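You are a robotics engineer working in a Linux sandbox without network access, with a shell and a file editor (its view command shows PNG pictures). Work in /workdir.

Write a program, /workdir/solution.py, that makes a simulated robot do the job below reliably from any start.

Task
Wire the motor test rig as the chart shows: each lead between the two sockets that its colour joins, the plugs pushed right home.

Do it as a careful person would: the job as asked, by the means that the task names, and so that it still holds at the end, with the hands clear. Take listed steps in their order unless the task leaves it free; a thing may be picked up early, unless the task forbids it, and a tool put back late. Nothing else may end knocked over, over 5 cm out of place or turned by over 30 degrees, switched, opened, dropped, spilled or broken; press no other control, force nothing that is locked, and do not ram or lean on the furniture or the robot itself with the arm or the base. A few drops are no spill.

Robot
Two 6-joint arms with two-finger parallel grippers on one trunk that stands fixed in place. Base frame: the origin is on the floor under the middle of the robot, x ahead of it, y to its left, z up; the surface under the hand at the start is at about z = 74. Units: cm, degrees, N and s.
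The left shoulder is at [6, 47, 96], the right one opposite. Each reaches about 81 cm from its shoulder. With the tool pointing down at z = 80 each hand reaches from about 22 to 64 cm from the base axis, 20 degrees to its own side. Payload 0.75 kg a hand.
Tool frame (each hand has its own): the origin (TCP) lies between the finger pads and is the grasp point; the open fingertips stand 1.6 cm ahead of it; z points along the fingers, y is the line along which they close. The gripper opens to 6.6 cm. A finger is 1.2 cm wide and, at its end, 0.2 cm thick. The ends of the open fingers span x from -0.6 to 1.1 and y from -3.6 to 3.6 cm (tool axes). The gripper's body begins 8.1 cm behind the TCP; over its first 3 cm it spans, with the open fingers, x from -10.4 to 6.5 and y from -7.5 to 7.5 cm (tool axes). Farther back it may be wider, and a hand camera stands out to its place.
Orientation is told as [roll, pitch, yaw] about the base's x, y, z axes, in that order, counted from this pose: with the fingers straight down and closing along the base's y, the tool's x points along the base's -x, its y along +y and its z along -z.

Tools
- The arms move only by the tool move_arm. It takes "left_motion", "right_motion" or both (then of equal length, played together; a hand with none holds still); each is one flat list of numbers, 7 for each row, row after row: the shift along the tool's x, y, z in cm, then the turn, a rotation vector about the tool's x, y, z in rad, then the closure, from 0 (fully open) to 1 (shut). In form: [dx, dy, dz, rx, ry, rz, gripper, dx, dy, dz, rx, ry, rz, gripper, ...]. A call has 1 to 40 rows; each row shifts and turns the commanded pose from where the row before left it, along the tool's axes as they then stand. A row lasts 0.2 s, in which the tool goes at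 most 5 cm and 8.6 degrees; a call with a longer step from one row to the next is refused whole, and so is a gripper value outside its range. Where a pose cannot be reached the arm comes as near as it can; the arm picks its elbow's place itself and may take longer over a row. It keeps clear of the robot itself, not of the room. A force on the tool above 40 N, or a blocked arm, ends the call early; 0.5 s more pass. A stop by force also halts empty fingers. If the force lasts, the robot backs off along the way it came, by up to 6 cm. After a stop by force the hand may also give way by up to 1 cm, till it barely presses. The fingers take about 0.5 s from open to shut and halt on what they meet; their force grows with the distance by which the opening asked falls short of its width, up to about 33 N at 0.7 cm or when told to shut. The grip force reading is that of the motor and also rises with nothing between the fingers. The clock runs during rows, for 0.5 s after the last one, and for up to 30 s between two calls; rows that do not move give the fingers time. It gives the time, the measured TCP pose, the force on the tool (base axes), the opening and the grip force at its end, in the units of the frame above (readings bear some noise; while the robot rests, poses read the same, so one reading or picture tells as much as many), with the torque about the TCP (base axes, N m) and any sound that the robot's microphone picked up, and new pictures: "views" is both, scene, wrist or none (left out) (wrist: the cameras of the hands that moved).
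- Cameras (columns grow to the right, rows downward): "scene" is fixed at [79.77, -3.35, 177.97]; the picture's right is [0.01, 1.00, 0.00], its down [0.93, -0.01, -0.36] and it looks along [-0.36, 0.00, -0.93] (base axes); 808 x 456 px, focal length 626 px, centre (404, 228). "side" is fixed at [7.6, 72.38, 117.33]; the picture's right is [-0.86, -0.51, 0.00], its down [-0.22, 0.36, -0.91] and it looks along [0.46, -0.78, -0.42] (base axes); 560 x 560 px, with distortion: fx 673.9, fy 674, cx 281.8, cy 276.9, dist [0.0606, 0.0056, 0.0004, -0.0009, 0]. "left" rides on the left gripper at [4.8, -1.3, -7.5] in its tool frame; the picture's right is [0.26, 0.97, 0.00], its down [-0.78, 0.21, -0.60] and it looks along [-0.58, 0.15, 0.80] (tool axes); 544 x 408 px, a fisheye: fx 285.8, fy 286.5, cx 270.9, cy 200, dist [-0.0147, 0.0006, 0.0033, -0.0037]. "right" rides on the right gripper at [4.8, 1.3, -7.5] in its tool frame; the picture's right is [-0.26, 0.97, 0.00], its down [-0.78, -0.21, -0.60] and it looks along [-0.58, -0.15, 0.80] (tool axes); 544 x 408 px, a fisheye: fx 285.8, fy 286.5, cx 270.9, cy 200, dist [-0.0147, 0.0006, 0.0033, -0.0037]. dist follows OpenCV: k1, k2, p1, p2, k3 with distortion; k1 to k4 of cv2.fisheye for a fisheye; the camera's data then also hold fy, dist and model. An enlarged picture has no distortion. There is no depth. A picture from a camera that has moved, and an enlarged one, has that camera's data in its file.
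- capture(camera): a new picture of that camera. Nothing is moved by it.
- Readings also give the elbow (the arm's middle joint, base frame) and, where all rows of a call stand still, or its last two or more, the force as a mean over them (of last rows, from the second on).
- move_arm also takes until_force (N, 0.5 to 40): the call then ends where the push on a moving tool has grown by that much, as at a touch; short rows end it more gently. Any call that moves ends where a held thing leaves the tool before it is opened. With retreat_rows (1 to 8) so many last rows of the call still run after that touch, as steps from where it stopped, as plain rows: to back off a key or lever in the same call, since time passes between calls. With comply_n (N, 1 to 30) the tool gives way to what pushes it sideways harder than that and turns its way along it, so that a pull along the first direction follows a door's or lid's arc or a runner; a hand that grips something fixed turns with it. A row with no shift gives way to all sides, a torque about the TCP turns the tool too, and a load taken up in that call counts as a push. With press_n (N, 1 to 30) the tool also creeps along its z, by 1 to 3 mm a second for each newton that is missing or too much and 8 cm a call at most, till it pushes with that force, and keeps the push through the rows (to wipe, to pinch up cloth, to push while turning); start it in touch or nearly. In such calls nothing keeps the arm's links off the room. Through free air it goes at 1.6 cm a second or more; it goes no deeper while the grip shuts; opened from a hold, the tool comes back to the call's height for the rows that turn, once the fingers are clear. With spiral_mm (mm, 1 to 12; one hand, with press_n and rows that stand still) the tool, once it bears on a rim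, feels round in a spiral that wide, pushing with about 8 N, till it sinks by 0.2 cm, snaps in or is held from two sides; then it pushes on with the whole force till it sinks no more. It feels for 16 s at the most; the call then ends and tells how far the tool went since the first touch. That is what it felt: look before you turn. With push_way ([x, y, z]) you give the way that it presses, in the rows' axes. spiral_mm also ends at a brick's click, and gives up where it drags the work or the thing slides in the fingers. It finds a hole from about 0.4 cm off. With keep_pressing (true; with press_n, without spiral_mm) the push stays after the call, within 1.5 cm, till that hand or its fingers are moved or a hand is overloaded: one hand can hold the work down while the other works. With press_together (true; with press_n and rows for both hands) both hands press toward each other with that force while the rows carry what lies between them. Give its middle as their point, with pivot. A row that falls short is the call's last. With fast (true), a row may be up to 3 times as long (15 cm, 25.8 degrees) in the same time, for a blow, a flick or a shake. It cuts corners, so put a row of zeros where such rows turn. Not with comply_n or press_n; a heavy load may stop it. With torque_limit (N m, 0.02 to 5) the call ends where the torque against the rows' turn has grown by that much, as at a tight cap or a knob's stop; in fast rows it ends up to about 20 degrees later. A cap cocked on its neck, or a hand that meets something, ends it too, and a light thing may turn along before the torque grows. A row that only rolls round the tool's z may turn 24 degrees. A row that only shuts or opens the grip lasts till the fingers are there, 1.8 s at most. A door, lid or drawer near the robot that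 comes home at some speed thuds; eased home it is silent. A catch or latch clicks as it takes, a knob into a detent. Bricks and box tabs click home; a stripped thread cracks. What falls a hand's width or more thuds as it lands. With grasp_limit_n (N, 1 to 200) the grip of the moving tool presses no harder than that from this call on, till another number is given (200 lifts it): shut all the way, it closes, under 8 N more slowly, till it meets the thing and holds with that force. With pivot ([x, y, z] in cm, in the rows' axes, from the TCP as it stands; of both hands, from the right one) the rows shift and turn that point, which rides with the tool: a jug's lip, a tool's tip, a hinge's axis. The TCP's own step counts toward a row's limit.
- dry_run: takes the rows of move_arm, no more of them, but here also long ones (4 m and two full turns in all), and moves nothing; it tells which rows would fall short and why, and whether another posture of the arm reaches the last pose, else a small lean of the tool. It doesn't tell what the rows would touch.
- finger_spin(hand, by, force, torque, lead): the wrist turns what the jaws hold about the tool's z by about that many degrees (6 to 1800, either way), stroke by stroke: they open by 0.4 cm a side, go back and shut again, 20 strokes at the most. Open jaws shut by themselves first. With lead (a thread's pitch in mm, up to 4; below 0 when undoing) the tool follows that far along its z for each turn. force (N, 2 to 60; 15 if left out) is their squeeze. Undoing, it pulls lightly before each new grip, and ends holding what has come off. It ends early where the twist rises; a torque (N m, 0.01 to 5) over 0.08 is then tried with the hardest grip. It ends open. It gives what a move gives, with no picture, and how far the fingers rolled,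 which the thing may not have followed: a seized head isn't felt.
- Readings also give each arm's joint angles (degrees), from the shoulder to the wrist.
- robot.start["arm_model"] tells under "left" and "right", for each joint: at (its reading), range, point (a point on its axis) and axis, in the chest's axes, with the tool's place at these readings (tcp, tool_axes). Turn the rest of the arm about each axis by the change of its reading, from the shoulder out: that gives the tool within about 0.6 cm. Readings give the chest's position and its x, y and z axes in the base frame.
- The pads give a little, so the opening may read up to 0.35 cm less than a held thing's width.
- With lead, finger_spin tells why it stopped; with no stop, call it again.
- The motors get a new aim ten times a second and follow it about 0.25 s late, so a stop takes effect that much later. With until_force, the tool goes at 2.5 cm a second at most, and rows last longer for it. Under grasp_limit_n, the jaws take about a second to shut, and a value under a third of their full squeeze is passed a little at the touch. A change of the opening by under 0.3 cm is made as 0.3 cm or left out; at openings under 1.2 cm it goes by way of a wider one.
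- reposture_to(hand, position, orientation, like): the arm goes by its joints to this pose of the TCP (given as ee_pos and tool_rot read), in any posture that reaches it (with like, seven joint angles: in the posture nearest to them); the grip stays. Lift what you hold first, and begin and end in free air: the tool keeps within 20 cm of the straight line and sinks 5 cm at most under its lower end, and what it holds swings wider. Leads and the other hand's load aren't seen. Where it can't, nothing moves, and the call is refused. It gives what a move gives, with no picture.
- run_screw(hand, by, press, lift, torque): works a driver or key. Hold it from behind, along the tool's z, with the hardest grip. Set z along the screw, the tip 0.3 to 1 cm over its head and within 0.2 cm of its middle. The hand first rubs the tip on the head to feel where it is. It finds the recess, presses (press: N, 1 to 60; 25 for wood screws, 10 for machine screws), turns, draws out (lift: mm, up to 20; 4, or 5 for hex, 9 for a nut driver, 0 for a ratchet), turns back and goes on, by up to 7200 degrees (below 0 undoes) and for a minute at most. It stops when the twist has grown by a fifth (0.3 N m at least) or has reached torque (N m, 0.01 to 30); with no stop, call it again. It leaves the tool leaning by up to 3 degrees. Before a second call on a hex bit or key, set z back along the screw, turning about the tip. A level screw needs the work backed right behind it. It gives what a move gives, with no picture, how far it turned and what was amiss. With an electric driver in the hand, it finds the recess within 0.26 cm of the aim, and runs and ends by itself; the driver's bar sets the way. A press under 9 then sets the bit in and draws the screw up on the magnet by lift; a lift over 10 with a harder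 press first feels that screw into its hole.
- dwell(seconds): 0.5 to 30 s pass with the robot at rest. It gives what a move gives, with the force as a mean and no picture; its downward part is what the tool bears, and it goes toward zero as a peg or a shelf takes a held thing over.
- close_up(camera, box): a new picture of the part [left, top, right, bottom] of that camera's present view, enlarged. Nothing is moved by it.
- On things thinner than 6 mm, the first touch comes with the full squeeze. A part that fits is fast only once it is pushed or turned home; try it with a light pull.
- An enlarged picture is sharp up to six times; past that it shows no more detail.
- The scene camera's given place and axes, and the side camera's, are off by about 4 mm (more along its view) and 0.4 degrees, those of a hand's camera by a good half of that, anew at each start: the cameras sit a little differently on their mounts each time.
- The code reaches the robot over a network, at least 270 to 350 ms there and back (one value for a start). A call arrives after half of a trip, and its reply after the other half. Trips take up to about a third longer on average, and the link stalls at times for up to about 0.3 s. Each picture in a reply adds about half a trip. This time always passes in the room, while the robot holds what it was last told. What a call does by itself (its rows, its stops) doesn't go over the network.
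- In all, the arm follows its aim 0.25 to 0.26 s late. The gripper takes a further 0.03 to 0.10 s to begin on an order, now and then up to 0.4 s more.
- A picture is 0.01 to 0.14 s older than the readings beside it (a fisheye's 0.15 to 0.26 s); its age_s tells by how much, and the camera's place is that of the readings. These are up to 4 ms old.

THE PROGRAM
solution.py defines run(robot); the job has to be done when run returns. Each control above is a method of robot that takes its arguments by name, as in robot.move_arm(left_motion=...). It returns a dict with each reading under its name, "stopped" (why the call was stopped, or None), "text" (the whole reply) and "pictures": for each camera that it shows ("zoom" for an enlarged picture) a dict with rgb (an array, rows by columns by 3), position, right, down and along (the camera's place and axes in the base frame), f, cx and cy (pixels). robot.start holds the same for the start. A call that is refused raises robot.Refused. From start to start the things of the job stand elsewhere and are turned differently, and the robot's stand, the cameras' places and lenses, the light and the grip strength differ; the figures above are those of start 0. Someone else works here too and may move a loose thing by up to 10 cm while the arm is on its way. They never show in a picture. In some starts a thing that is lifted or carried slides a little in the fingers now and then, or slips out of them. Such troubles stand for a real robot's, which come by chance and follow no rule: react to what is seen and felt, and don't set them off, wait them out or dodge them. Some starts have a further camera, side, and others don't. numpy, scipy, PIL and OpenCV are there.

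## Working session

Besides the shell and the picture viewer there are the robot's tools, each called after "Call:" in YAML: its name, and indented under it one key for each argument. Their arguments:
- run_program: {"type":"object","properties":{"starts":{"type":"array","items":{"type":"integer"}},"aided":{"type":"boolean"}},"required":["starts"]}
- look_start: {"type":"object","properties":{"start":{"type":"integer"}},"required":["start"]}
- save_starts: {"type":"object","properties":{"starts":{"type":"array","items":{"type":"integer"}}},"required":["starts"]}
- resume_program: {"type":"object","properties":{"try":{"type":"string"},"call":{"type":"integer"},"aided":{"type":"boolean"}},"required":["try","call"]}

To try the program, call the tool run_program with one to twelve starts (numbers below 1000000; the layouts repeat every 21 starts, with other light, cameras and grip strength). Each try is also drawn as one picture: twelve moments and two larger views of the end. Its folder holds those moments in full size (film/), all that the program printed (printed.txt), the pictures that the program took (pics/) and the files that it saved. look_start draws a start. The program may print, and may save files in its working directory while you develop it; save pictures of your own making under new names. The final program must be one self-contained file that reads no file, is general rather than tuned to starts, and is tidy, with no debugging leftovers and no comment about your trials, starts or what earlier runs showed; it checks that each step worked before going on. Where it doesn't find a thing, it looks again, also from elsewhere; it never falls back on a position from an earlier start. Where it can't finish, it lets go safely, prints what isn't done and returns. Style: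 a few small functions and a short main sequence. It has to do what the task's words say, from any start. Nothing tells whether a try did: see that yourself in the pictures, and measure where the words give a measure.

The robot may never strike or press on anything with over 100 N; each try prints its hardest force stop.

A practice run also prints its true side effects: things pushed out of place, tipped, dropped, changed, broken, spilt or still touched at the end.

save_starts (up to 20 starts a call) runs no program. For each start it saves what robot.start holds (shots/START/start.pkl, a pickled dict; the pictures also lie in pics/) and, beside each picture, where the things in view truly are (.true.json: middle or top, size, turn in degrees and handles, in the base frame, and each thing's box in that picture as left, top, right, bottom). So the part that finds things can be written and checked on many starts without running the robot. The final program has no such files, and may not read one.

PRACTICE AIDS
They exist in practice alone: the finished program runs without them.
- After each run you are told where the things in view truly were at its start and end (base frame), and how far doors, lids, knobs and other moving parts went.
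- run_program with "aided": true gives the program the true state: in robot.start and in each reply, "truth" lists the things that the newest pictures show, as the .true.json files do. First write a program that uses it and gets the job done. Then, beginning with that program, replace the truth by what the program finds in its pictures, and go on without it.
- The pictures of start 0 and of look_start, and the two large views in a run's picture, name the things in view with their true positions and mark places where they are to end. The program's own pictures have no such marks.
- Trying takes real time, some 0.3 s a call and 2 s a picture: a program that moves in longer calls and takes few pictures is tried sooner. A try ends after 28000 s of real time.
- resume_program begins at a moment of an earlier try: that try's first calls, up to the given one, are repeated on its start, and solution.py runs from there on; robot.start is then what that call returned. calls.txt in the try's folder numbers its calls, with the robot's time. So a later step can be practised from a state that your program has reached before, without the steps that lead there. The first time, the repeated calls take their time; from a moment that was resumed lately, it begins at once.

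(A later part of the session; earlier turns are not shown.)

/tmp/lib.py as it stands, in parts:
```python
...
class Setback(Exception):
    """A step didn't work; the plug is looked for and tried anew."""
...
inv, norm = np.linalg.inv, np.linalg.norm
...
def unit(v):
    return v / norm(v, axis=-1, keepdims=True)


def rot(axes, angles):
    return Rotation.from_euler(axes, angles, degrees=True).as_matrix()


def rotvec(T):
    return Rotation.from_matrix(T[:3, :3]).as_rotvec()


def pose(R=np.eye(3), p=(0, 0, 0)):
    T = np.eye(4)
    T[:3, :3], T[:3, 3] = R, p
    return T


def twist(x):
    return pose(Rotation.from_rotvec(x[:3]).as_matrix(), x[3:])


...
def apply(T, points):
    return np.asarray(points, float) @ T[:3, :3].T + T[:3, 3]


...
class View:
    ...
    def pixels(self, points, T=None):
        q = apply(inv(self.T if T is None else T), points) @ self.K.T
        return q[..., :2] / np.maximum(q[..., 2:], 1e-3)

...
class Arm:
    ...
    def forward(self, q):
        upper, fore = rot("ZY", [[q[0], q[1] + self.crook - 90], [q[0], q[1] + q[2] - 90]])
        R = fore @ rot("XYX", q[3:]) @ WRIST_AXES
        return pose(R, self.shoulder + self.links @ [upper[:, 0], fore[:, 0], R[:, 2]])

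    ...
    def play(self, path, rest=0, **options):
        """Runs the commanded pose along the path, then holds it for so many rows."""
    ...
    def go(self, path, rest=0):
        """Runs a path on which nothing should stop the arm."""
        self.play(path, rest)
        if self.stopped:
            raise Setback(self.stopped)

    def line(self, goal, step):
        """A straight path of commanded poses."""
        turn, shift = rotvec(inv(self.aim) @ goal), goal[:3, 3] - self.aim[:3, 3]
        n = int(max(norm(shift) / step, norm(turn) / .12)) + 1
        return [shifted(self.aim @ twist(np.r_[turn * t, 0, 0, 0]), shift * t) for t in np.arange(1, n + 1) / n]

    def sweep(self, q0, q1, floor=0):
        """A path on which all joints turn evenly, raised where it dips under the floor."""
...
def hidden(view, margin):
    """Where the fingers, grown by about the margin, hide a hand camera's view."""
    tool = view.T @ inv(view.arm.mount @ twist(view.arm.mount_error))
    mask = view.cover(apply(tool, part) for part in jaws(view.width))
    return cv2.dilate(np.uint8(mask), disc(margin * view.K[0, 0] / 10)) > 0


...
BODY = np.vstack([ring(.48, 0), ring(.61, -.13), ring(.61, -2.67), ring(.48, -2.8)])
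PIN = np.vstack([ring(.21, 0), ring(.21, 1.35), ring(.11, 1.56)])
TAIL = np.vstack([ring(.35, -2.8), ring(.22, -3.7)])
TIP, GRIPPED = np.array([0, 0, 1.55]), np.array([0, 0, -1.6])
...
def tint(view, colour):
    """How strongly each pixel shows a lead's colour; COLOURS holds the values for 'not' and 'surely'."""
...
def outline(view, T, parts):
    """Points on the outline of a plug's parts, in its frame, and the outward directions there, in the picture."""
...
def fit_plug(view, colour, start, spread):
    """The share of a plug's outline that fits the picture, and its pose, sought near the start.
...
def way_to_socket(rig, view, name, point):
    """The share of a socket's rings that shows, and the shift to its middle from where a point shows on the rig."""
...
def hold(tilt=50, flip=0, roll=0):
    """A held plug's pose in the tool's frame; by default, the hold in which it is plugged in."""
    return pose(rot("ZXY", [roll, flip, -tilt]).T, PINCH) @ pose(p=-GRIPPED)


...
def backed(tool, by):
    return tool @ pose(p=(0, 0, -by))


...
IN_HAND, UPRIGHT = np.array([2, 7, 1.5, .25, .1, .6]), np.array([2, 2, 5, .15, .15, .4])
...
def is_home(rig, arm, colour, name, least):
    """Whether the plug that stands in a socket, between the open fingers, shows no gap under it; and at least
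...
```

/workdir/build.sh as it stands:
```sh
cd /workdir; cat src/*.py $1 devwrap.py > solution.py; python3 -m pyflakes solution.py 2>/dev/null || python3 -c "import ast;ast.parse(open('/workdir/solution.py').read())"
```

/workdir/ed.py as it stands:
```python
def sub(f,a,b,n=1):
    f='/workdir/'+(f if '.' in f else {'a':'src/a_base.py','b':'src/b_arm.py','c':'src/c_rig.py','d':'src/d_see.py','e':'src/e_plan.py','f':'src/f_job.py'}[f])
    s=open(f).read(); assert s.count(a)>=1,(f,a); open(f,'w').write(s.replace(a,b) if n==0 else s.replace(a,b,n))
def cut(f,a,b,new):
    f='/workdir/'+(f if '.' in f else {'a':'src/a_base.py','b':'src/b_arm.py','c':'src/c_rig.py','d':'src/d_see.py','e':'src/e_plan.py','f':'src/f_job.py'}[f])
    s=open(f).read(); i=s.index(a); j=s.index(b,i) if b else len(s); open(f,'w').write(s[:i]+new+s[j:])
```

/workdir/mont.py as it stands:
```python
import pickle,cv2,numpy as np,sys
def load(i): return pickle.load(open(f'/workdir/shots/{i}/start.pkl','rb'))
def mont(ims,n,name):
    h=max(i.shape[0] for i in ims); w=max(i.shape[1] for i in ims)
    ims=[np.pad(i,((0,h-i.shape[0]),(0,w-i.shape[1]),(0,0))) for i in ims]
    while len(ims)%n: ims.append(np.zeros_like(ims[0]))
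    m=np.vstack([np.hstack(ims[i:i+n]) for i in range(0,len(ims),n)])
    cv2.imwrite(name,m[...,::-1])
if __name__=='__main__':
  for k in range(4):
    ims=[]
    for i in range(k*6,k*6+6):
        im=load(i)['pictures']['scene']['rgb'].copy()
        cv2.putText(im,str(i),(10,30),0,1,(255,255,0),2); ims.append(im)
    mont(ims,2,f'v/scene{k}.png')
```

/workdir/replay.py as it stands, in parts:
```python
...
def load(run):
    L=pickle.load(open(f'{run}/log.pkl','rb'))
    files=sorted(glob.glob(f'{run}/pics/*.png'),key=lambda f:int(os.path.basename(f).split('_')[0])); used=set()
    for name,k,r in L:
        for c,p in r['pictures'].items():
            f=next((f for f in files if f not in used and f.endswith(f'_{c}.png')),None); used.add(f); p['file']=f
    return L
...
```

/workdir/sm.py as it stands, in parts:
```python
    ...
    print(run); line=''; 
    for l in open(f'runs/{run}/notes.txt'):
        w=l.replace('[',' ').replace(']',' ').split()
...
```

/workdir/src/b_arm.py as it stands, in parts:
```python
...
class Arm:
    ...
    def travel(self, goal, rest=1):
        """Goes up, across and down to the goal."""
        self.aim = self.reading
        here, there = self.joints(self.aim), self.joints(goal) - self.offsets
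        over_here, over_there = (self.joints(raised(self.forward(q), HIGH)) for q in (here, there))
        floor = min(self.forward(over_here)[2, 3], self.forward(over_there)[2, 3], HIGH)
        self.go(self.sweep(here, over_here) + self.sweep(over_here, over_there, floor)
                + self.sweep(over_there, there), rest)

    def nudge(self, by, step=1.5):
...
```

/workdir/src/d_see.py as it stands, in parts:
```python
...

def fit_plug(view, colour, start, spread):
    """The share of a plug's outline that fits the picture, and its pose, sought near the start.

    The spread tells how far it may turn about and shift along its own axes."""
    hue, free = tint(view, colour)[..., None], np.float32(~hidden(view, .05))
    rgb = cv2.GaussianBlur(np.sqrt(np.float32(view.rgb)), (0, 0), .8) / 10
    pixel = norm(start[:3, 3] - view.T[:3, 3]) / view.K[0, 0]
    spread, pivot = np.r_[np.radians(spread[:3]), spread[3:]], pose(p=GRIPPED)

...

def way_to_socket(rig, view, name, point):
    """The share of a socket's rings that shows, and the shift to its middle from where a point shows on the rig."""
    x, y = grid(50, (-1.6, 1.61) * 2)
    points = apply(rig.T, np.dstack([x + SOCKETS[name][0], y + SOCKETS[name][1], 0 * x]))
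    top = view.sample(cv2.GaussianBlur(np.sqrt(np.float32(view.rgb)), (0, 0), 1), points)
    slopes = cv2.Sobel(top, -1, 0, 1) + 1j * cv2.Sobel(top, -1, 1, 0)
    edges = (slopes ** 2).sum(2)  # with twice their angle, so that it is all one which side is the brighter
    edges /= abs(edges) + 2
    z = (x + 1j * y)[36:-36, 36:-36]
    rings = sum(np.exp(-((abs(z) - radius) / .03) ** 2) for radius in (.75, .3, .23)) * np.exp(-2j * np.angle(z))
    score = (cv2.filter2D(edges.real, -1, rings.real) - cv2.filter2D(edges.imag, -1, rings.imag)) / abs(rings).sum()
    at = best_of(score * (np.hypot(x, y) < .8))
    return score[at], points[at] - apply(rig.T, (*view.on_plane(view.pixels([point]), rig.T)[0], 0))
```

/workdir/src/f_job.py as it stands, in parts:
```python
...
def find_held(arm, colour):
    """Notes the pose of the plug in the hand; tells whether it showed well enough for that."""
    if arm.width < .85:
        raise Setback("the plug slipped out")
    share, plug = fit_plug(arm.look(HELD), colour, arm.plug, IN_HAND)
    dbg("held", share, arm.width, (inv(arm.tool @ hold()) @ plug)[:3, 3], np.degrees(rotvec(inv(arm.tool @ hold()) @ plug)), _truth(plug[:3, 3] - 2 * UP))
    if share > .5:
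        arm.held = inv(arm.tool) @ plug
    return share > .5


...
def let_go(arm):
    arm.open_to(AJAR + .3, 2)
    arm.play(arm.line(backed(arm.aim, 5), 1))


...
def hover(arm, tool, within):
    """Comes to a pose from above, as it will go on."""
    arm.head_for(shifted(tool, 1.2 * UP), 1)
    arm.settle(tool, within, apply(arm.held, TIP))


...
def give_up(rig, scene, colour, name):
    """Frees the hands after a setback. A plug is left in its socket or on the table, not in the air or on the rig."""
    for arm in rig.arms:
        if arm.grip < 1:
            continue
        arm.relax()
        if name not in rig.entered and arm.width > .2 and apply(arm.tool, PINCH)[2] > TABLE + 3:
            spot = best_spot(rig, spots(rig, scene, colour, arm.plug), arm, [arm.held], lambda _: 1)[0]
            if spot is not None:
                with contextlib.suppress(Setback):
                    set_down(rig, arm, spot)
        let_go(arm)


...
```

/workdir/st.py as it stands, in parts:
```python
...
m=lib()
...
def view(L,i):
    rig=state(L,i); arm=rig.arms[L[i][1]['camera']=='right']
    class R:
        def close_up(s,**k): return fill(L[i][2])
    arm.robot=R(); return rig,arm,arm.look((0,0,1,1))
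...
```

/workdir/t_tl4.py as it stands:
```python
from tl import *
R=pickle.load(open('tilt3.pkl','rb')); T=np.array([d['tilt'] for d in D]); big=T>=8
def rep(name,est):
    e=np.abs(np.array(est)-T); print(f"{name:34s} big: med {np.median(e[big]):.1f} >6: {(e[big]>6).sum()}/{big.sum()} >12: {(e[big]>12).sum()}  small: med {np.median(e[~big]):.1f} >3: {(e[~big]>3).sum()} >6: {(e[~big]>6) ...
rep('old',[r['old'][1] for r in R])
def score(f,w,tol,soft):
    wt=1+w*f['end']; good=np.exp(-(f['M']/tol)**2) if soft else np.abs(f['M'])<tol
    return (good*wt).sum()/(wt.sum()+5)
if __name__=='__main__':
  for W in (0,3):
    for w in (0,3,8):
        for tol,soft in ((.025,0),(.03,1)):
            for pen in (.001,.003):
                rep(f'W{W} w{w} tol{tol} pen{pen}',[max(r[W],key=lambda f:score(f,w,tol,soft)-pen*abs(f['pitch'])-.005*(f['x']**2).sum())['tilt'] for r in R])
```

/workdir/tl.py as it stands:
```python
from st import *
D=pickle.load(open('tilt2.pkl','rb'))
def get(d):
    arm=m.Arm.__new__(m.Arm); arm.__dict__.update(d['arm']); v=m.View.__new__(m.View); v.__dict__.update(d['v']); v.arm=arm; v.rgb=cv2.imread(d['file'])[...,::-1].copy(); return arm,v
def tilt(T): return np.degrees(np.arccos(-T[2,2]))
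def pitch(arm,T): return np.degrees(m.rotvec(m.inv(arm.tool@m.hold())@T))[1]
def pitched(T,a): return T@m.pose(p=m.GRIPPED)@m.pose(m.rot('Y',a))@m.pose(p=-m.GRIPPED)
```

```bash
cd /workdir && cat resume.py; python3 - <<'EOF'
from st import *
L=load('runs/035_start59')
for i in (525,529,554,577,593,595,596,597,598,599,600,601,602,603):
    r=L[i][2]; print(i,len(L[i][1].get('right_motion',[]))//7,r['right_ee_pos'],r['right_tool_rot'],r['right_gripper_width'],[ (t['centre']) for t in r['truth'] if t['name']=='yellow lead'])
print(L[597][2]['text'][:400])
a=cv2.imread('runs/035_start59/film/10_996s.png'); b=cv2.imread('runs/035_start59/film/11_1115s.png'); print(a.shape)
cv2.imwrite('v/m.png',np.hstack([cv2.resize(x[130:330,340:620],None,fx=2.8,fy=2.8,interpolation=cv2.INTER_CUBIC) for x in (a,b)]))
EOF
```

```text
# usage: resume.py RUN CALL 'python statements using rig, arms'
import sys,os
from replay import *
run,call,code=sys.argv[1],int(sys.argv[2]),sys.argv[3]
L=pickle.load(open(f'runs/{run}/log.pkl','rb'))
open('/tmp/res.py','w').write(f"\n\ndef run(robot):\n    rig = _restore(robot, {L[call][2]['_state']!r})\n    arms = rig.arms\n"+''.join('    '+l+'\n' for l in code.split('\n')))
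os.system('sh build.sh /tmp/res.py')
525 23 [52.95, -2.06, 90.39] [2.9, -45.2, 19.0] 1.04 [[46.6, -3.1, 81.8]]
529 12 [53.27, -1.94, 81.74] [6.4, -51.7, 16.3] 1.02 [[46.6, -3.0, 81.1]]
554 12 [51.79, -1.94, 80.9] [10.5, -64.8, 12.0] 1.02 [[46.6, -3.2, 80.5]]
577 12 [51.64, -2.02, 79.59] [11.7, -70.4, 11.1] 1.04 [[46.5, -3.3, 80.1]]
593 10 [51.33, -1.91, 79.22] [7.2, -71.3, 15.4] 1.04 [[46.4, -3.0, 80.0]]
595 3 [51.26, -2.26, 81.73] [7.0, -70.2, 15.2] 1.04 [[46.3, -3.2, 80.9]]
596 4 [51.08, -2.29, 81.4] [6.3, -69.6, 16.1] 1.04 [[46.3, -3.3, 80.9]]
597 29 [45.65, -15.49, 86.56] [-13.4, -4.0, -18.7] 1.02 [[45.2, -7.9, 88.4]]
598 2 [45.72, -15.45, 86.41] [-13.1, -4.0, -18.2] 2.37 [[45.3, -7.8, 88.3]]
599 5 [45.98, -15.31, 88.5] [-15.3, -4.3, -22.8] 2.4 [[45.6, -7.6, 89.5]]
600 15 [46.16, -15.93, 88.1] [-16.7, -5.7, -27.5] 5.74 [[46.0, -7.4, 89.1]]
601 15 [45.74, -16.71, 87.72] [-19.0, -5.6, -28.8] 6.54 [[45.9, -7.7, 88.8]]
602 14 [45.21, -17.33, 87.37] [-21.0, -5.4, -29.8] 6.56 [[45.8, -7.9, 88.5]]
603 14 [44.92, -17.69, 87.8] [-22.2, -6.4, -32.7] 6.58 [[45.8, -8.1, 88.6]]
t: 1105.8
left_ee_pos: [34.1, 25.94, 117.09]
left_tool_rot: [-1.2, -19.9, -15.2]
left_wrist_force: [0.0, -0.4, -0.6]
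left_wrist_torque: [0.03, 0.0, 0.0]
left_gripper_width: 6.59
left_grip_force: 0.1
left_joint angles: [41.1, -10.8, 0.0, 82.8, -7.4, 89.6, 24.5]
left_elbow: [6.2, 46.91, 126.59]
right_ee_pos: [45.65, -15.49, 86.56]
right_tool_rot: [-13.4, -4.0, -18.7]
right_wrist_force: [1.3, -2.1, -
(400, 640, 3)
```

View /workdir/v/m.png

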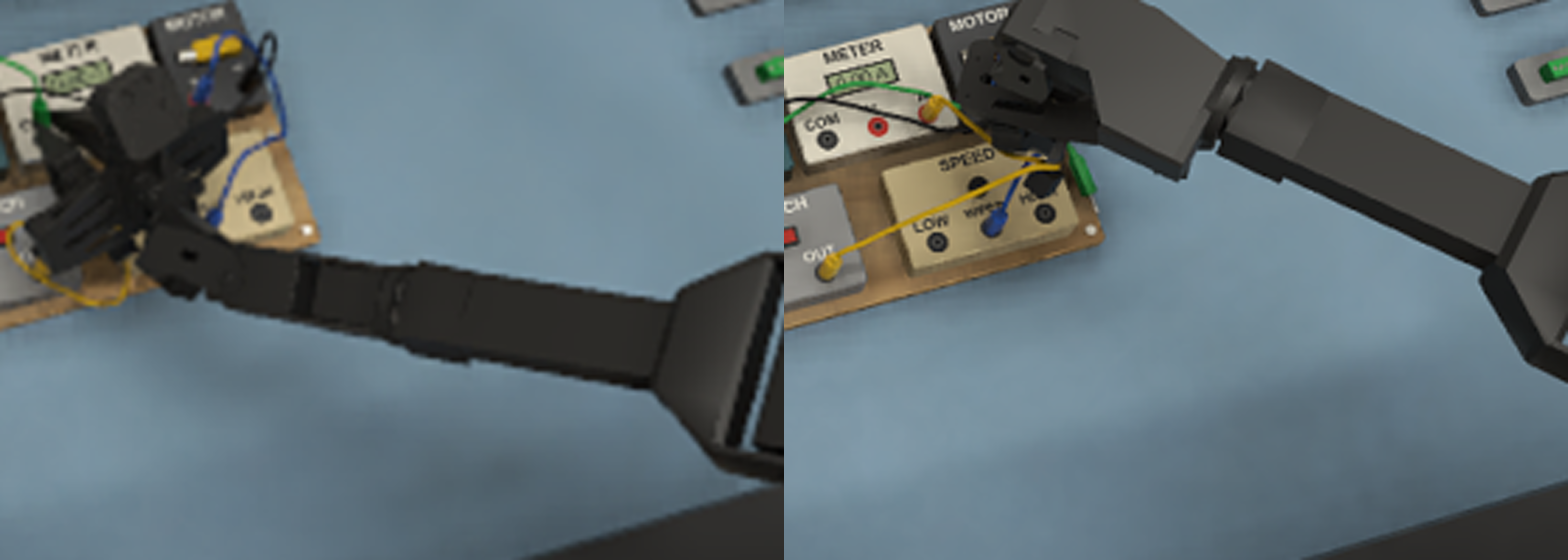

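```bash
cd /workdir && cat > e10.py <<'EOF'
from ed import *
cut('d','def fit_plug(','def way_to_socket(','''def fit_plug(view, colour, guess, spread, tilts=(0,)):
    """The share of a plug's outline that fits the picture, and its pose, sought near the guess and near its tilts.

    The spread tells how far it may turn about and shift along its own axes."""
    hue, free = tint(view, colour)[..., None], np.float32(~hidden(view, .05))
    rgb = cv2.GaussianBlur(np.sqrt(np.float32(view.rgb)), (0, 0), .8) / 10
    pixel = norm(guess[:3, 3] - view.T[:3, 3]) / view.K[0, 0]
    spread = np.r_[np.radians(spread[:3]), spread[3:]]

    def fit(tilt, along):
        def placed(x):
            return guess @ pose(rot("Y", tilt), GRIPPED) @ twist(x) @ pose(p=-GRIPPED)

        x = spread * (0, 0, 0, 0, 0, along)
        for image, reach in ((hue, .4), (hue, .25), (rgb, .15), (rgb, .08), (rgb, .04)):
            points, normals = outline(view, placed(x), [BODY] if image is hue else [BODY, PIN, TAIL])
            steps = np.arange(-int(reach / pixel) - 3, int(reach / pixel) + 4)
            across = np.float32(view.pixels(apply(placed(x), points))[:, None] + steps[:, None] * normals[:, None])
            values, clear = (np.atleast_3d(cv2.remap(a, across, None, cv2.INTER_LINEAR)) for a in (image, free))
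            drops = (values[:, :-4] + values[:, 1:-3] - values[:, 3:-1] - values[:, 4:]) * (clear[:, :-4] * clear[:, 4:] > .99)
            drops = drops[..., 0] if image is hue else norm(drops, axis=2)
            in_view = clear[:, len(steps) // 2 - 3, 0] * clear[:, len(steps) // 2 + 3, 0] > .99
            found, edge = in_view & (drops.max(1) > .15), across[np.arange(len(points)), drops.argmax(1) + 2]

            def misses(x):
                return ((view.pixels(apply(placed(x), points)) - edge) * normals).sum(1)[found] * pixel

            x = least_squares(lambda x: np.r_[np.tanh(misses(x) / (reach / 3 + pixel)) / 2, x / spread], x,
                              x_scale=spread, ftol=1e-4).x
        axis = unit(np.subtract(*view.pixels(apply(placed(x), [TIP, GRIPPED]))))
        weights = 1 + 3 * (normals @ axis) ** 2  # it is the ends that tell a tilt toward the camera
        match = np.exp(-(misses(x) / max(.03, 1.8 * pixel)) ** 2) @ weights[found] / (weights[in_view].sum() + 5)
        share = (np.abs(misses(x)) < max(.025, 1.5 * pixel)).sum() / (in_view.sum() + 5)
        return match - .003 * abs(tilt) - .005 * norm(x / spread) ** 2, share, placed(x)

    return max(itertools.starmap(fit, itertools.product(tilts, (0, -1.2, 1.2))), key=first)[1:]


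''')
sub('f','arm.plug, IN_HAND)','arm.plug, IN_HAND, (0, -10, 10, 20, 30))')
sub('f','''    """Comes to a pose from above, as it will go on."""
''','''    """Comes to a pose from above, as it will go on. To make up for a badly turned plug, the hand would lie too low."""
    if np.degrees(norm(rotvec(inv(hold()) @ arm.held))) > 20:
        raise Setback("the plug has turned in the fingers")
''')
sub('b','''        self.go(self.sweep(here, over_here) + self.sweep(over_here, over_there, floor)
                + self.sweep(over_there, there), rest)
''','''        path = self.sweep(here, over_here) + self.sweep(over_here, over_there, floor) + self.sweep(over_there, there)
        try:
            self.go(path, rest)
        except Setback as setback:
            if "force" in str(setback):
                self.retrace([self.forward(here), *path])
            raise

    def retrace(self, path):
        """Goes back to the beginning of a path and draws back from there, which frees the hand of a cord."""
        reached = np.argmin([norm(T - self.reading) for T in path])
        self.play(self.line(path[reached], 1) + path[:reached][::-1])
        self.draw_back(8)

    def draw_back(self, by):
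        self.play(self.line(self.aim @ pose(p=(0, 0, -by)), 1))
''')
sub('f','''    arm.play(arm.line(backed(arm.aim, 5), 1))''','''    arm.draw_back(5)''')
sub('f','''            if spot is not None:
                with contextlib''','''            if spot is not None:
                arm.draw_back(5)
                with contextlib''')
EOF
python3 e10.py; cat > t_tl6.py <<'EOF'
from t_tl4 import *
from multiprocessing import Pool
def job(d):
    arm,v=get(d); sh,T=m.fit_plug(v,d['col'],arm.plug,m.IN_HAND,(0,-10,10,20,30)); return sh,tilt(T),pitch(arm,T)
cv2.setNumThreads(0)
with Pool(2) as p: E=np.array(p.map(job,D,4))
rep('new',E[:,1]); print('share',np.percentile(E[:,0],[2,5,10,50]),np.percentile([r['old'][0] for r in R],[2,5,10,50]))
print([(d['run'],d['i'],d['tilt'],e.round(1)) for d,e in zip(D,E) if d['tilt']<8 and abs(e[1]-d['tilt'])>6])
EOF
time OMP_NUM_THREADS=1 OPENBLAS_NUM_THREADS=1 python3 t_tl6.py
cat > t_home.py <<'EOF'
from st import *
import glob,re
from multiprocessing import Pool
def job(run):
    L=load('runs/'+run); out=[]
    for l in open(f'runs/{run}/notes.txt'):
        w=l.replace('[',' ').replace(']',' ').replace(',',' ').split()
        if len(w)>17 and w[1]=='gap' and 'T' in w:
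            i=int(w[0]); rig,arm,v=view(L,i); arm.look=lambda b:v; name=w[2].replace('_',' ')
            rig.entered={n:(None,h) for n,(s,h) in rig.entered.items()}; rec=[]
            m.dbg=lambda *a:rec.append(a); m._truth=lambda p:0
            ok=m.is_home(rig,arm,w[3],name,.45); a=rec[-1]
            out.append((float(w[-2]),ok,a[3],a[4],a[7][0],a[8],float(w[4]),float(w[12]),float(w[15]),run,i))
    return out
cv2.setNumThreads(0)
runs=[r.split('/')[1] for r in sorted(glob.glob(sys.argv[1]))]
with Pool(2) as p: R=sum(p.map(job,runs),[])
pickle.dump(R,open('home.pkl','wb'))
old=lambda r:r[6]>.45 and (r[8]<.22 and r[7]<.17 if r[3]>.27 else r[8]<.13)
for lab,sel in (('seated',lambda r:r[0]<79.35),('un',lambda r:r[0]>79.35)):
    S=[r for r in R if sel(r)]; print(lab,len(S),'accepted new',sum(r[1] for r in S),'old',sum(old(r) for r in S))
    for r in S:
        if r[1]!=(lab=='seated'): print('  ',*[round(float(x),2) if not isinstance(x,str) else x for x in r])
EOF
time OMP_NUM_THREADS=1 OPENBLAS_NUM_THREADS=1 python3 t_home.py 'runs/03[345]_*'
```

```text
old                                big: med 6.8 >6: 25/48 >12: 14  small: med 1.3 >3: 17 >6: 0 >12: 0
new                                big: med 3.9 >6: 12/48 >12: 3  small: med 1.3 >3: 18 >6: 0 >12: 0
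share [0.48 0.62 0.66 0.75] [0.36 0.58 0.66 0.76]
[]
seated 213 accepted new 204 old 205
   79.3 0.0 0.43 0.14 -0.4 -0.1 0.45 -0.39 -0.1 034_start1 98.0
   79.3 0.0 0.42 0.27 0.01 -0.03 0.45 -0.0 -0.05 034_start1 116.0
   79.3 0.0 0.35 0.19 0.26 0.01 0.35 0.27 0.01 034_start43 414.0
   79.2 0.0 0.38 0.18 1.11 0.11 0.41 1.1 0.11 034_start43 432.0
   79.3 0.0 0.39 0.35 -0.05 -0.03 0.39 -0.05 -0.03 034_start57 464.0
   79.3 0.0 0.38 0.35 -0.02 -0.03 0.38 -0.02 -0.03 034_start57 475.0
   79.3 0.0 0.5 0.17 1.17 0.29 0.55 0.34 0.04 035_start47 651.0
   79.3 0.0 0.32 0.12 1.28 0.24 0.32 1.28 0.24 035_start53 649.0
   79.3 0.0 0.5 0.23 0.84 0.34 0.51 0.82 0.34 035_start53 663.0
un 18 accepted new 0 old 0
real	1m2.530s
user	2m2.817s
sys	0m0.248s

real	0m18.344s
user	0m30.353s
sys	0m0.910s
```

```bash
cd /workdir && sh build.sh && python3 t_fake.py 2>&1 | tail -5 && wc -l src/*.py solution.py && cat build.sh && cat devwrap.py
```

```text
regrasp 0 1.04 [ 0.    0.08 -1.1 ] 
  bear -10 [ 55.07 -11.46  78.86] [0 0 2] False 
PULLED -0.73 1.04 
SETBACK the plug stops short of home
dict_keys([]) 2
   132 src/a_base.py
   231 src/b_arm.py
   167 src/c_rig.py
   231 src/d_see.py
   162 src/e_plan.py
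   448 src/f_job.py
  1421 solution.py
  2792 total
cd /workdir; cat src/*.py $1 devwrap.py > solution.py; python3 -m pyflakes solution.py 2>/dev/null || python3 -c "import ast;ast.parse(open('/workdir/solution.py').read())"

# ---- dev only
import pickle as _pickle, time as _time, traceback as _tb
class _Log:
    def __init__(s, robot):
        s._r, s.log, s.start, s.Refused = robot, [], robot.start, robot.Refused
        s._keep('start', {}, robot.start)
    def _keep(s, name, k, r):
        r = dict(r); r['pictures'] = {c: {a: b for a, b in p.items() if a != 'rgb'} for c, p in r.get('pictures', {}).items()}
        if _rigs: r['_state'] = _pickle.dumps(({a: {n: (x.side, h) for n, (x, h) in b.items()} if a == 'entered' else b for a, b in _rigs[-1].__dict__.items() if a not in ('arms', 'sightings', 'robot')}, [{a: b for a, b in arm.__dict__.items() if a not in ('robot', 'view')} for arm in _rigs[-1].arms]))
        s.log.append((name, k, r))
    def __getattr__(s, name):
        def f(**k):
            r = getattr(s._r, name)(**k); s._keep(name, k, r); return r
        return f
_notes, _rigs = [], []
_init = Rig.__init__
def _reg(s, *a): _init(s, *a); _rigs.append(s)
Rig.__init__ = _reg
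def _restore(robot, blob):
    r, A = _pickle.loads(blob); arms = [Arm.__new__(Arm) for a in A]
    for arm, a in zip(arms, A):
        arm.__dict__.update(a, robot=robot)
        if 'left_ee_pos' in robot.start:
            arm.take_in(robot.start)
    rig = Rig(r['T'], arms); rig.__dict__.update(r)
    rig.entered = {n: (arms[s == 'right'], h) for n, (s, h) in rig.entered.items()} if isinstance(rig.entered, dict) else {}
    return rig
def _truth(p):
    t = [t for t in _robot.log[-1][2].get('truth', []) if t['name'].endswith(' plug')]
    if t:
        t = min(t, key=lambda t: norm(np.array(t['centre']) - p - 2 * UP)); return f"T{t['centre']}/{t['tilt']}"
def _true_gap(p):
    t = [t for t in _robot.log[-1][2].get('truth', []) if t['name'].endswith(' plug') and norm(np.array(t['centre']) - p - 1.3 * UP) < 1]
    return t[0]['centre'][2] - 79.3 if t else None
_ORDER=[('yellow','SWITCH OUT'),('yellow','METER A'),('green','METER COM'),('green','SPEED LOW'),('blue','MOTOR +'),('blue','SPEED WIPER'),('black','MOTOR -'),('black','SUPPLY -'),('red','SUPPLY +'),('red','SWITCH IN')]
def _hd(T): return round(np.degrees(np.arctan2(-T[1, 2], -T[0, 2])))
def _pl(T): return None if T is None else f"({T[0,3]:.1f},{T[1,3]:.1f},{T[2,3]:.1f})@{_hd(T)}"
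def dbg(*a):
    _notes.append(f"[{len(_robot.log)-1}] " + ' '.join(str(np.round(x, 2)) if isinstance(x, (float, np.ndarray)) else str(x) for x in a))
    if _live: print(_notes[-1])
_run, _live = run, False
def run(robot):
    global _robot
    _robot = _Log(robot); np.set_printoptions(suppress=True, precision=2, linewidth=200)
    try: _run(_robot)
    except Exception: _notes.append(_tb.format_exc()[-700:]); print('EXC', _tb.format_exc()[-200:])
    finally:
        if not _live:
            _pickle.dump(_robot.log, open('log.pkl', 'wb')); open('notes.txt', 'w').write('\n'.join(_notes) + '\n')
```

```bash
cd /workdir && cat src/a_base.py src/b_arm.py
```

```text
"""Wires the motor test rig as its chart shows.

The rig serves as the target on which both arms are calibrated. A plug is taken off the table with
the hand leaning over its cord, so that the hand, leaning the other way, holds it upright. A plug
that can't be taken so where it lies is first laid out in front of the rig.
Lengths are in cm, angles in degrees; poses are 4 x 4 matrices in the base frame.
"""
import contextlib
import itertools

import cv2
import numpy as np
from scipy.optimize import least_squares
from scipy.spatial.transform import Rotation

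TABLE, DECK, HIGH = 74.0, 78.15, 90.0  # heights of the table, of the modules' tops and of travel
UP = np.array([0.0, 0.0, 1.0])


class Setback(Exception):
    """A step didn't work; the plug is looked for and tried anew."""


# ---------------------------------------------------------------- geometry

inv, norm = np.linalg.inv, np.linalg.norm


def first(option):
    return option[0]


def unit(v):
    return v / norm(v, axis=-1, keepdims=True)


def rot(axes, angles):
    return Rotation.from_euler(axes, angles, degrees=True).as_matrix()


def rotvec(T):
    return Rotation.from_matrix(T[:3, :3]).as_rotvec()


def pose(R=np.eye(3), p=(0, 0, 0)):
    T = np.eye(4)
    T[:3, :3], T[:3, 3] = R, p
    return T


def twist(x):
    return pose(Rotation.from_rotvec(x[:3]).as_matrix(), x[3:])


def shifted(T, by):
    return pose(p=by) @ T


def raised(T, height):
    return shifted(T, max(height - T[2, 3], 0) * UP)


def apply(T, points):
    return np.asarray(points, float) @ T[:3, :3].T + T[:3, 3]


def beyond(x, y, box):
    """How far a point lies beyond each side of a box: (x from, x to, y from, y to)."""
    return np.array([box[0] - x, x - box[1], box[2] - y, y - box[3]])


def inside(x, y, box, margin=0.0):
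    return beyond(x, y, box).max(0) < margin


DOWN = np.diag([-1.0, 1.0, -1.0])


def leaning(heading, lean):
    """Tool axes with the fingers leaning toward the heading and the camera on the other side."""
    return rot("ZY", [heading, -lean]) @ DOWN


class View:
    """An undistorted picture with its camera's pose T."""

    def __init__(self, pic):
        u, _, v = np.linalg.svd(np.column_stack([pic["right"], pic["down"], pic["along"]]))
        self.rgb, self.T = pic["rgb"], pose(u @ v, pic["position"])
        self.K = np.array([[pic["f"], 0, pic["cx"] - .5], [0, pic["f"], pic["cy"] - .5], [0, 0, 1]])

    def pixels(self, points, T=None):
        q = apply(inv(self.T if T is None else T), points) @ self.K.T
        return q[..., :2] / np.maximum(q[..., 2:], 1e-3)

    def on_plane(self, px, plane):
        """The x and y at which the pixels' rays meet the plane."""
        q = np.c_[px, np.ones(len(px))] @ inv(self.homography(plane)).T
        return q[:, :2] / q[:, 2:]

    def homography(self, plane):
        return self.K @ (inv(self.T) @ plane)[:3, [0, 1, 3]]

    def sample(self, image, points):
        """The image's values where a grid of points shows; 0 outside the picture."""
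        return cv2.remap(image, np.float32(self.pixels(points)), None, cv2.INTER_LINEAR)

    def cover(self, solids):
        """Where convex solids, given by their corners, show."""
        mask = np.zeros(self.rgb.shape[:2], np.uint8)
        for corners in solids:
            hull = cv2.convexHull(np.int32(np.clip(self.pixels(corners), -9999, 9999) * 8))
            cv2.fillConvexPoly(mask, hull, 1, shift=3)
        return mask > 0


def grid(scale, box):
    """The x and y of the pixels of a top view, at so many pixels per cm."""
    return np.mgrid[box[0]:box[1]:1 / scale, box[2]:box[3]:1 / scale]


def correlate(image, patch, mask):
    score = cv2.matchTemplate(image, patch, cv2.TM_CCOEFF_NORMED, mask=np.uint8(mask))
    return np.where(np.abs(score) <= 1, score, 0)


def best_of(score):
    return np.unravel_index(np.argmax(score), score.shape)


def disc(radius):
    return cv2.getStructuringElement(cv2.MORPH_ELLIPSE, (2 * round(radius) + 1,) * 2)


# ---------------------------------------------------------------- the arms

WRIST_AXES = rot("Y", -90) @ DOWN
STIFFNESS = np.array([550, 550, 550, 200, 200, 200])  # of the joints, in N cm per degree
PICTURE = np.array([544, 408])
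WIDE, NEAR, HELD = (70, 0, 474, 330), (130, 0, 410, 240), (171, 40, 371, 240)  # parts of a hand camera's picture
HALVES = (75, 0, 290, 120), (252, 0, 467, 120)
FINGERTIP = [(x, y, 1.6) for x in (-.12, .87) for y in (0, .2)]
FINGER = [*FINGERTIP, (-2.2, .55, -5), (1.9, .45, -5), (-2.2, 3, -5), (2.3, 3, -5)]
KNUCKLE = list(itertools.product((-2.3, 2.9), (.65, 3.4), (-6.6, -4.8)))
PALM = [list(itertools.product((-2, 2), (-7.5, 7.5), (-8.1, -11))),
        [(x, y, z) for x, z in ((5.4, -6.7), (6.2, -7.9), (0, -9)) for y in (-3.3, 3.3)],  # camera
        [(x, y, z) for x, z in ((-9.7, -9.3), (-11.1, -11.6), (0, -9)) for y in (-3.3, 3.3)]]  # bracket


def jaws(width, parts=(FINGER, KNUCKLE)):
    """The corners of the fingers' parts, in the tool's frame."""
    return [(np.array(part) + (0, width / 2, 0)) * (1, side, 1) for part in parts for side in (1, -1)]


class Arm:
    """One arm. Its poses are the true ones: those of the joints' readings plus their calibrated offsets."""

    def __init__(self, robot, side):
        self.robot, self.side, self.sign = robot, side, 1 if side == "left" else -1
        model = robot.start["arm_model"][side]
        shoulder, elbow, wrist, tcp = np.array([*(model["point"][i] for i in (1, 3, 5)), model["tcp"]])
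        self.shoulder = shoulder + robot.start["chest position"]
        self.links = norm([elbow - shoulder, wrist - elbow, tcp - wrist], axis=1)
        self.crook = np.degrees(np.arccos(unit(elbow - shoulder)[2])) - model["at"][1]
        self.shoulder_end = model["range"][1][1]
        self.offsets, self.mount_error = np.zeros(6), np.zeros(6)
        self.grip, self.snaps, self.held = 0.0, 0, np.eye(4)
        self.take_in(robot.start)
        self.aim = self.reading
        camera = View(robot.start["pictures"][side])
        self.mount, self.lens = inv(self.reading) @ camera.T, camera.K

    def take_in(self, reply):
        self.reading = pose(rot("xyz", reply[self.side + "_tool_rot"]) @ DOWN, reply[self.side + "_ee_pos"])
        self.width, self.force = reply[self.side + "_gripper_width"], np.array(reply[self.side + "_wrist_force"])

    def forward(self, q):
        upper, fore = rot("ZY", [[q[0], q[1] + self.crook - 90], [q[0], q[1] + q[2] - 90]])
        R = fore @ rot("XYX", q[3:]) @ WRIST_AXES
        return pose(R, self.shoulder + self.links @ [upper[:, 0], fore[:, 0], R[:, 2]])

    def joints(self, T):
        """Elbow up, wrist bent the usual way; beyond reach, the all but stretched arm."""
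        upper, fore, hand = self.links
        w = T[:3, 3] - hand * T[:3, 2] - self.shoulder
        r = min(norm(w), upper + fore - .3)
        a, b = np.degrees(np.arccos([(upper ** 2 + r * r - fore ** 2) / (2 * upper * r),
                                     (fore ** 2 + r * r - upper ** 2) / (2 * fore * r)]))
        heading, rise = np.degrees([np.arctan2(w[1], w[0]), np.arcsin(unit(w)[2])])
        M = rot("ZY", [heading, b - rise]).T @ T[:3, :3] @ WRIST_AXES.T
        wrist = np.arctan2(M[1, 0], -M[2, 0]), np.arccos(np.clip(M[0, 0], -1, 1)), np.arctan2(M[0, 1], M[0, 2])
        return np.r_[heading, 90 - rise - a - self.crook, a + b + self.crook, np.degrees(wrist)]

    def ease(self, T):
        """By how many degrees the pose is clear of the joints' ends and of the singular postures."""
        q = self.joints(T) - self.offsets
        return min(self.shoulder_end - q[1], q[1] + 45, (q[2] - self.crook - 20) / 2, 140 - q[2],
                   105 - abs(q[3]), q[4] - 14, 116 - q[4], 165 - abs(q[5]))

    @property
    def tool(self):
        return self.forward(self.joints(self.reading) + self.offsets)

    @property
    def plug(self):
        return self.tool @ self.held

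    def camera(self, q):
        return self.forward(q + self.offsets) @ self.mount @ twist(self.mount_error)

    def send(self, rows, **options):
        try:
            reply = self.robot.move_arm(**{self.side + "_motion": np.ravel(rows).tolist()}, **options)
        except self.robot.Refused as refusal:
            self.aim = self.reading
            raise Setback(str(refusal)) from refusal
        self.take_in(reply)
        self.snaps += "snap" in reply["text"]
        self.stopped = reply["stopped"] or ("out of reach" in reply["text"] and "the arm fell short")

    def play(self, path, rest=0, **options):
        """Runs the commanded pose along the path, then holds it for so many rows."""
        steps = [inv(a) @ b for a, b in zip([self.aim] + path, path)] + [np.eye(4)] * rest
        self.aim = path[-1] if path else self.aim
        for i in range(0, len(steps), 40):
            self.send([(*s[:3, 3], *rotvec(s), self.grip) for s in steps[i:i + 40]], **options)
            if self.stopped:
                if "sank" not in self.stopped: dbg("STOP", self.stopped[:90])
                self.aim = self.reading
                break

    def go(self, path, rest=0):
        """Runs a path on which nothing should stop the arm."""
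        self.play(path, rest)
        if self.stopped:
            raise Setback(self.stopped)

    def line(self, goal, step):
        """A straight path of commanded poses."""
        turn, shift = rotvec(inv(self.aim) @ goal), goal[:3, 3] - self.aim[:3, 3]
        n = int(max(norm(shift) / step, norm(turn) / .12)) + 1
        return [shifted(self.aim @ twist(np.r_[turn * t, 0, 0, 0]), shift * t) for t in np.arange(1, n + 1) / n]

    def sweep(self, q0, q1, floor=0):
        """A path on which all joints turn evenly, raised where it dips under the floor."""
        n = int(np.abs(q1 - q0).max() / 9) + 1
        while True:
            path = [raised(self.forward(q), floor) for q in np.linspace(q0, q1, n + 1)]
            steps = [inv(a) @ b for a, b in zip(path, path[1:])]
            excess = max(max(norm(s[:3, 3]) / 3.5, norm(rotvec(s)) / .14) for s in steps)
            if excess <= 1:
                return path[1:]
            n = int(n * excess) + 1

    def travel(self, goal, rest=1):
        """Goes up, across and down to the goal."""
        self.aim = self.reading
        here, there = self.joints(self.aim), self.joints(goal) - self.offsets
        over_here, over_there = (self.joints(raised(self.forward(q), HIGH)) for q in (here, there))
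        floor = min(self.forward(over_here)[2, 3], self.forward(over_there)[2, 3], HIGH)
        path = self.sweep(here, over_here) + self.sweep(over_here, over_there, floor) + self.sweep(over_there, there)
        try:
            self.go(path, rest)
        except Setback as setback:
            if "force" in str(setback):
                self.retrace([self.forward(here), *path])
            raise

    def retrace(self, path):
        """Goes back to the beginning of a path and draws back from there, which frees the hand of a cord."""
        reached = np.argmin([norm(T - self.reading) for T in path])
        self.play(self.line(path[reached], 1) + path[:reached][::-1])
        self.draw_back(8)

    def draw_back(self, by):
        self.play(self.line(self.aim @ pose(p=(0, 0, -by)), 1))

    def nudge(self, by, step=1.5):
        self.go(self.line(shifted(self.aim, by), step))

    def head_for(self, goal, step=.7):
        self.go(self.line(self.aim @ inv(self.tool) @ goal, step))

    def settle(self, goal, within, point):
        """Goes straight to the goal; works against the joints' friction till the tool's point is there."""
        for attempt in range(9):
            miss = apply(goal, point) - apply(self.tool, point)
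            miss[2] -= np.clip(miss[2], -.15, .15)
            if attempt < 2 and norm(rotvec(inv(self.tool) @ goal)) > .015:
                self.head_for(goal)
            elif norm(miss) > within:
                self.nudge(.75 * miss, .7)
            else:
                break
        dbg("settle", attempt, apply(goal, point) - apply(self.tool, point), np.degrees(rotvec(goal @ inv(self.tool))))

    def press_down(self, force=4, **options):
        self.play([], 12, press_n=force, push_way=(-self.tool[2, :3]).tolist(), **options)

    def drag(self, goal, force):
        """Moves the commanded pose slowly to the goal, pressing down."""
        self.play(self.line(goal, .15), 1, press_n=force, push_way=(-self.tool[2, :3]).tolist())

    def bear(self, force):
        """Winds the joints up by as much as it takes for the tool to meet this force."""
        q = self.joints(self.reading)
        levers = np.degrees([(self.forward(q + turn) - self.forward(q))[:3, 3] for turn in np.eye(6)])
        self.play(self.line(self.forward(self.joints(self.aim) + levers @ (self.force - force) / STIFFNESS), .4))

    def relax(self):
        """Unwinds the joints, so that the tool presses on nothing."""
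        for _ in range(4):
            self.bear(2 * UP)
            if norm(self.force) < 7:
                break
        self.aim = self.reading

    def open_to(self, width, rest=0):
        """Sets the opening; without rows of rest, it changes during the next move."""
        self.grip = float(np.clip(1 - width / 6.6, 0, 1))
        if rest:
            self.play([], rest)

    def squeeze(self, force=200):
        self.play([], 3, grasp_limit_n=force)

    def regrip(self):
        """Lets go for a moment, too short for a springy cord to pull the plug away, and grips with full force."""
        self.send([(0, 0, 0, 0, 0, 0, grip) for grip in (1 - 1.5 / 6.6, 1, 1, 1)], grasp_limit_n=200)

    def look(self, box):
        view = View(self.robot.close_up(camera=self.side, box=list(box))["pictures"]["zoom"])
        view.arm, view.q, view.width = self, self.joints(view.T @ inv(self.mount)), self.width
        view.T, self.view = self.camera(view.q), view
        return view

    def zoom_on(self, point, size):
        """A picture of so many cm round a point."""
        ray, f = apply(inv(self.camera(self.joints(self.reading))), point), self.lens[0, 0]
        middle, half = self.lens[:2, 2] + f * np.arccos(unit(ray)[2]) * unit(ray[:2]), f * size / 2 / norm(ray)
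        middle = np.clip(middle, half, PICTURE - half)
        return self.look(np.r_[middle - half, middle + half].astype(int).tolist())

    def look_at(self, target, heading, lean, distance, box):
        """Points the fingers at the target, or as near to it as they can, and takes a picture."""
        R, homeward = leaning(heading, lean), unit((self.shoulder - target) * (1, 1, 0))
        goals = [pose(R, target - distance * R[:, 2] + shift * homeward) for shift in range(25)]
        self.travel(max(goals, key=lambda goal: min(self.ease(goal), 4)), 2)
        return self.look(box)

    def park(self):
        """Goes out of the way, to where the camera overlooks the arm's half of the table."""
        self.open_to(6.6)
        goal = pose(leaning(-15 * self.sign, 20), (34, 26 * self.sign, 117))
        if norm(self.tool[:3, 3] - goal[:3, 3]) > 3:
            self.travel(goal, 2)


def hidden(view, margin):
    """Where the fingers, grown by about the margin, hide a hand camera's view."""
    tool = view.T @ inv(view.arm.mount @ twist(view.arm.mount_error))
    mask = view.cover(apply(tool, part) for part in jaws(view.width))
    return cv2.dilate(np.uint8(mask), disc(margin * view.K[0, 0] / 10)) > 0
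```

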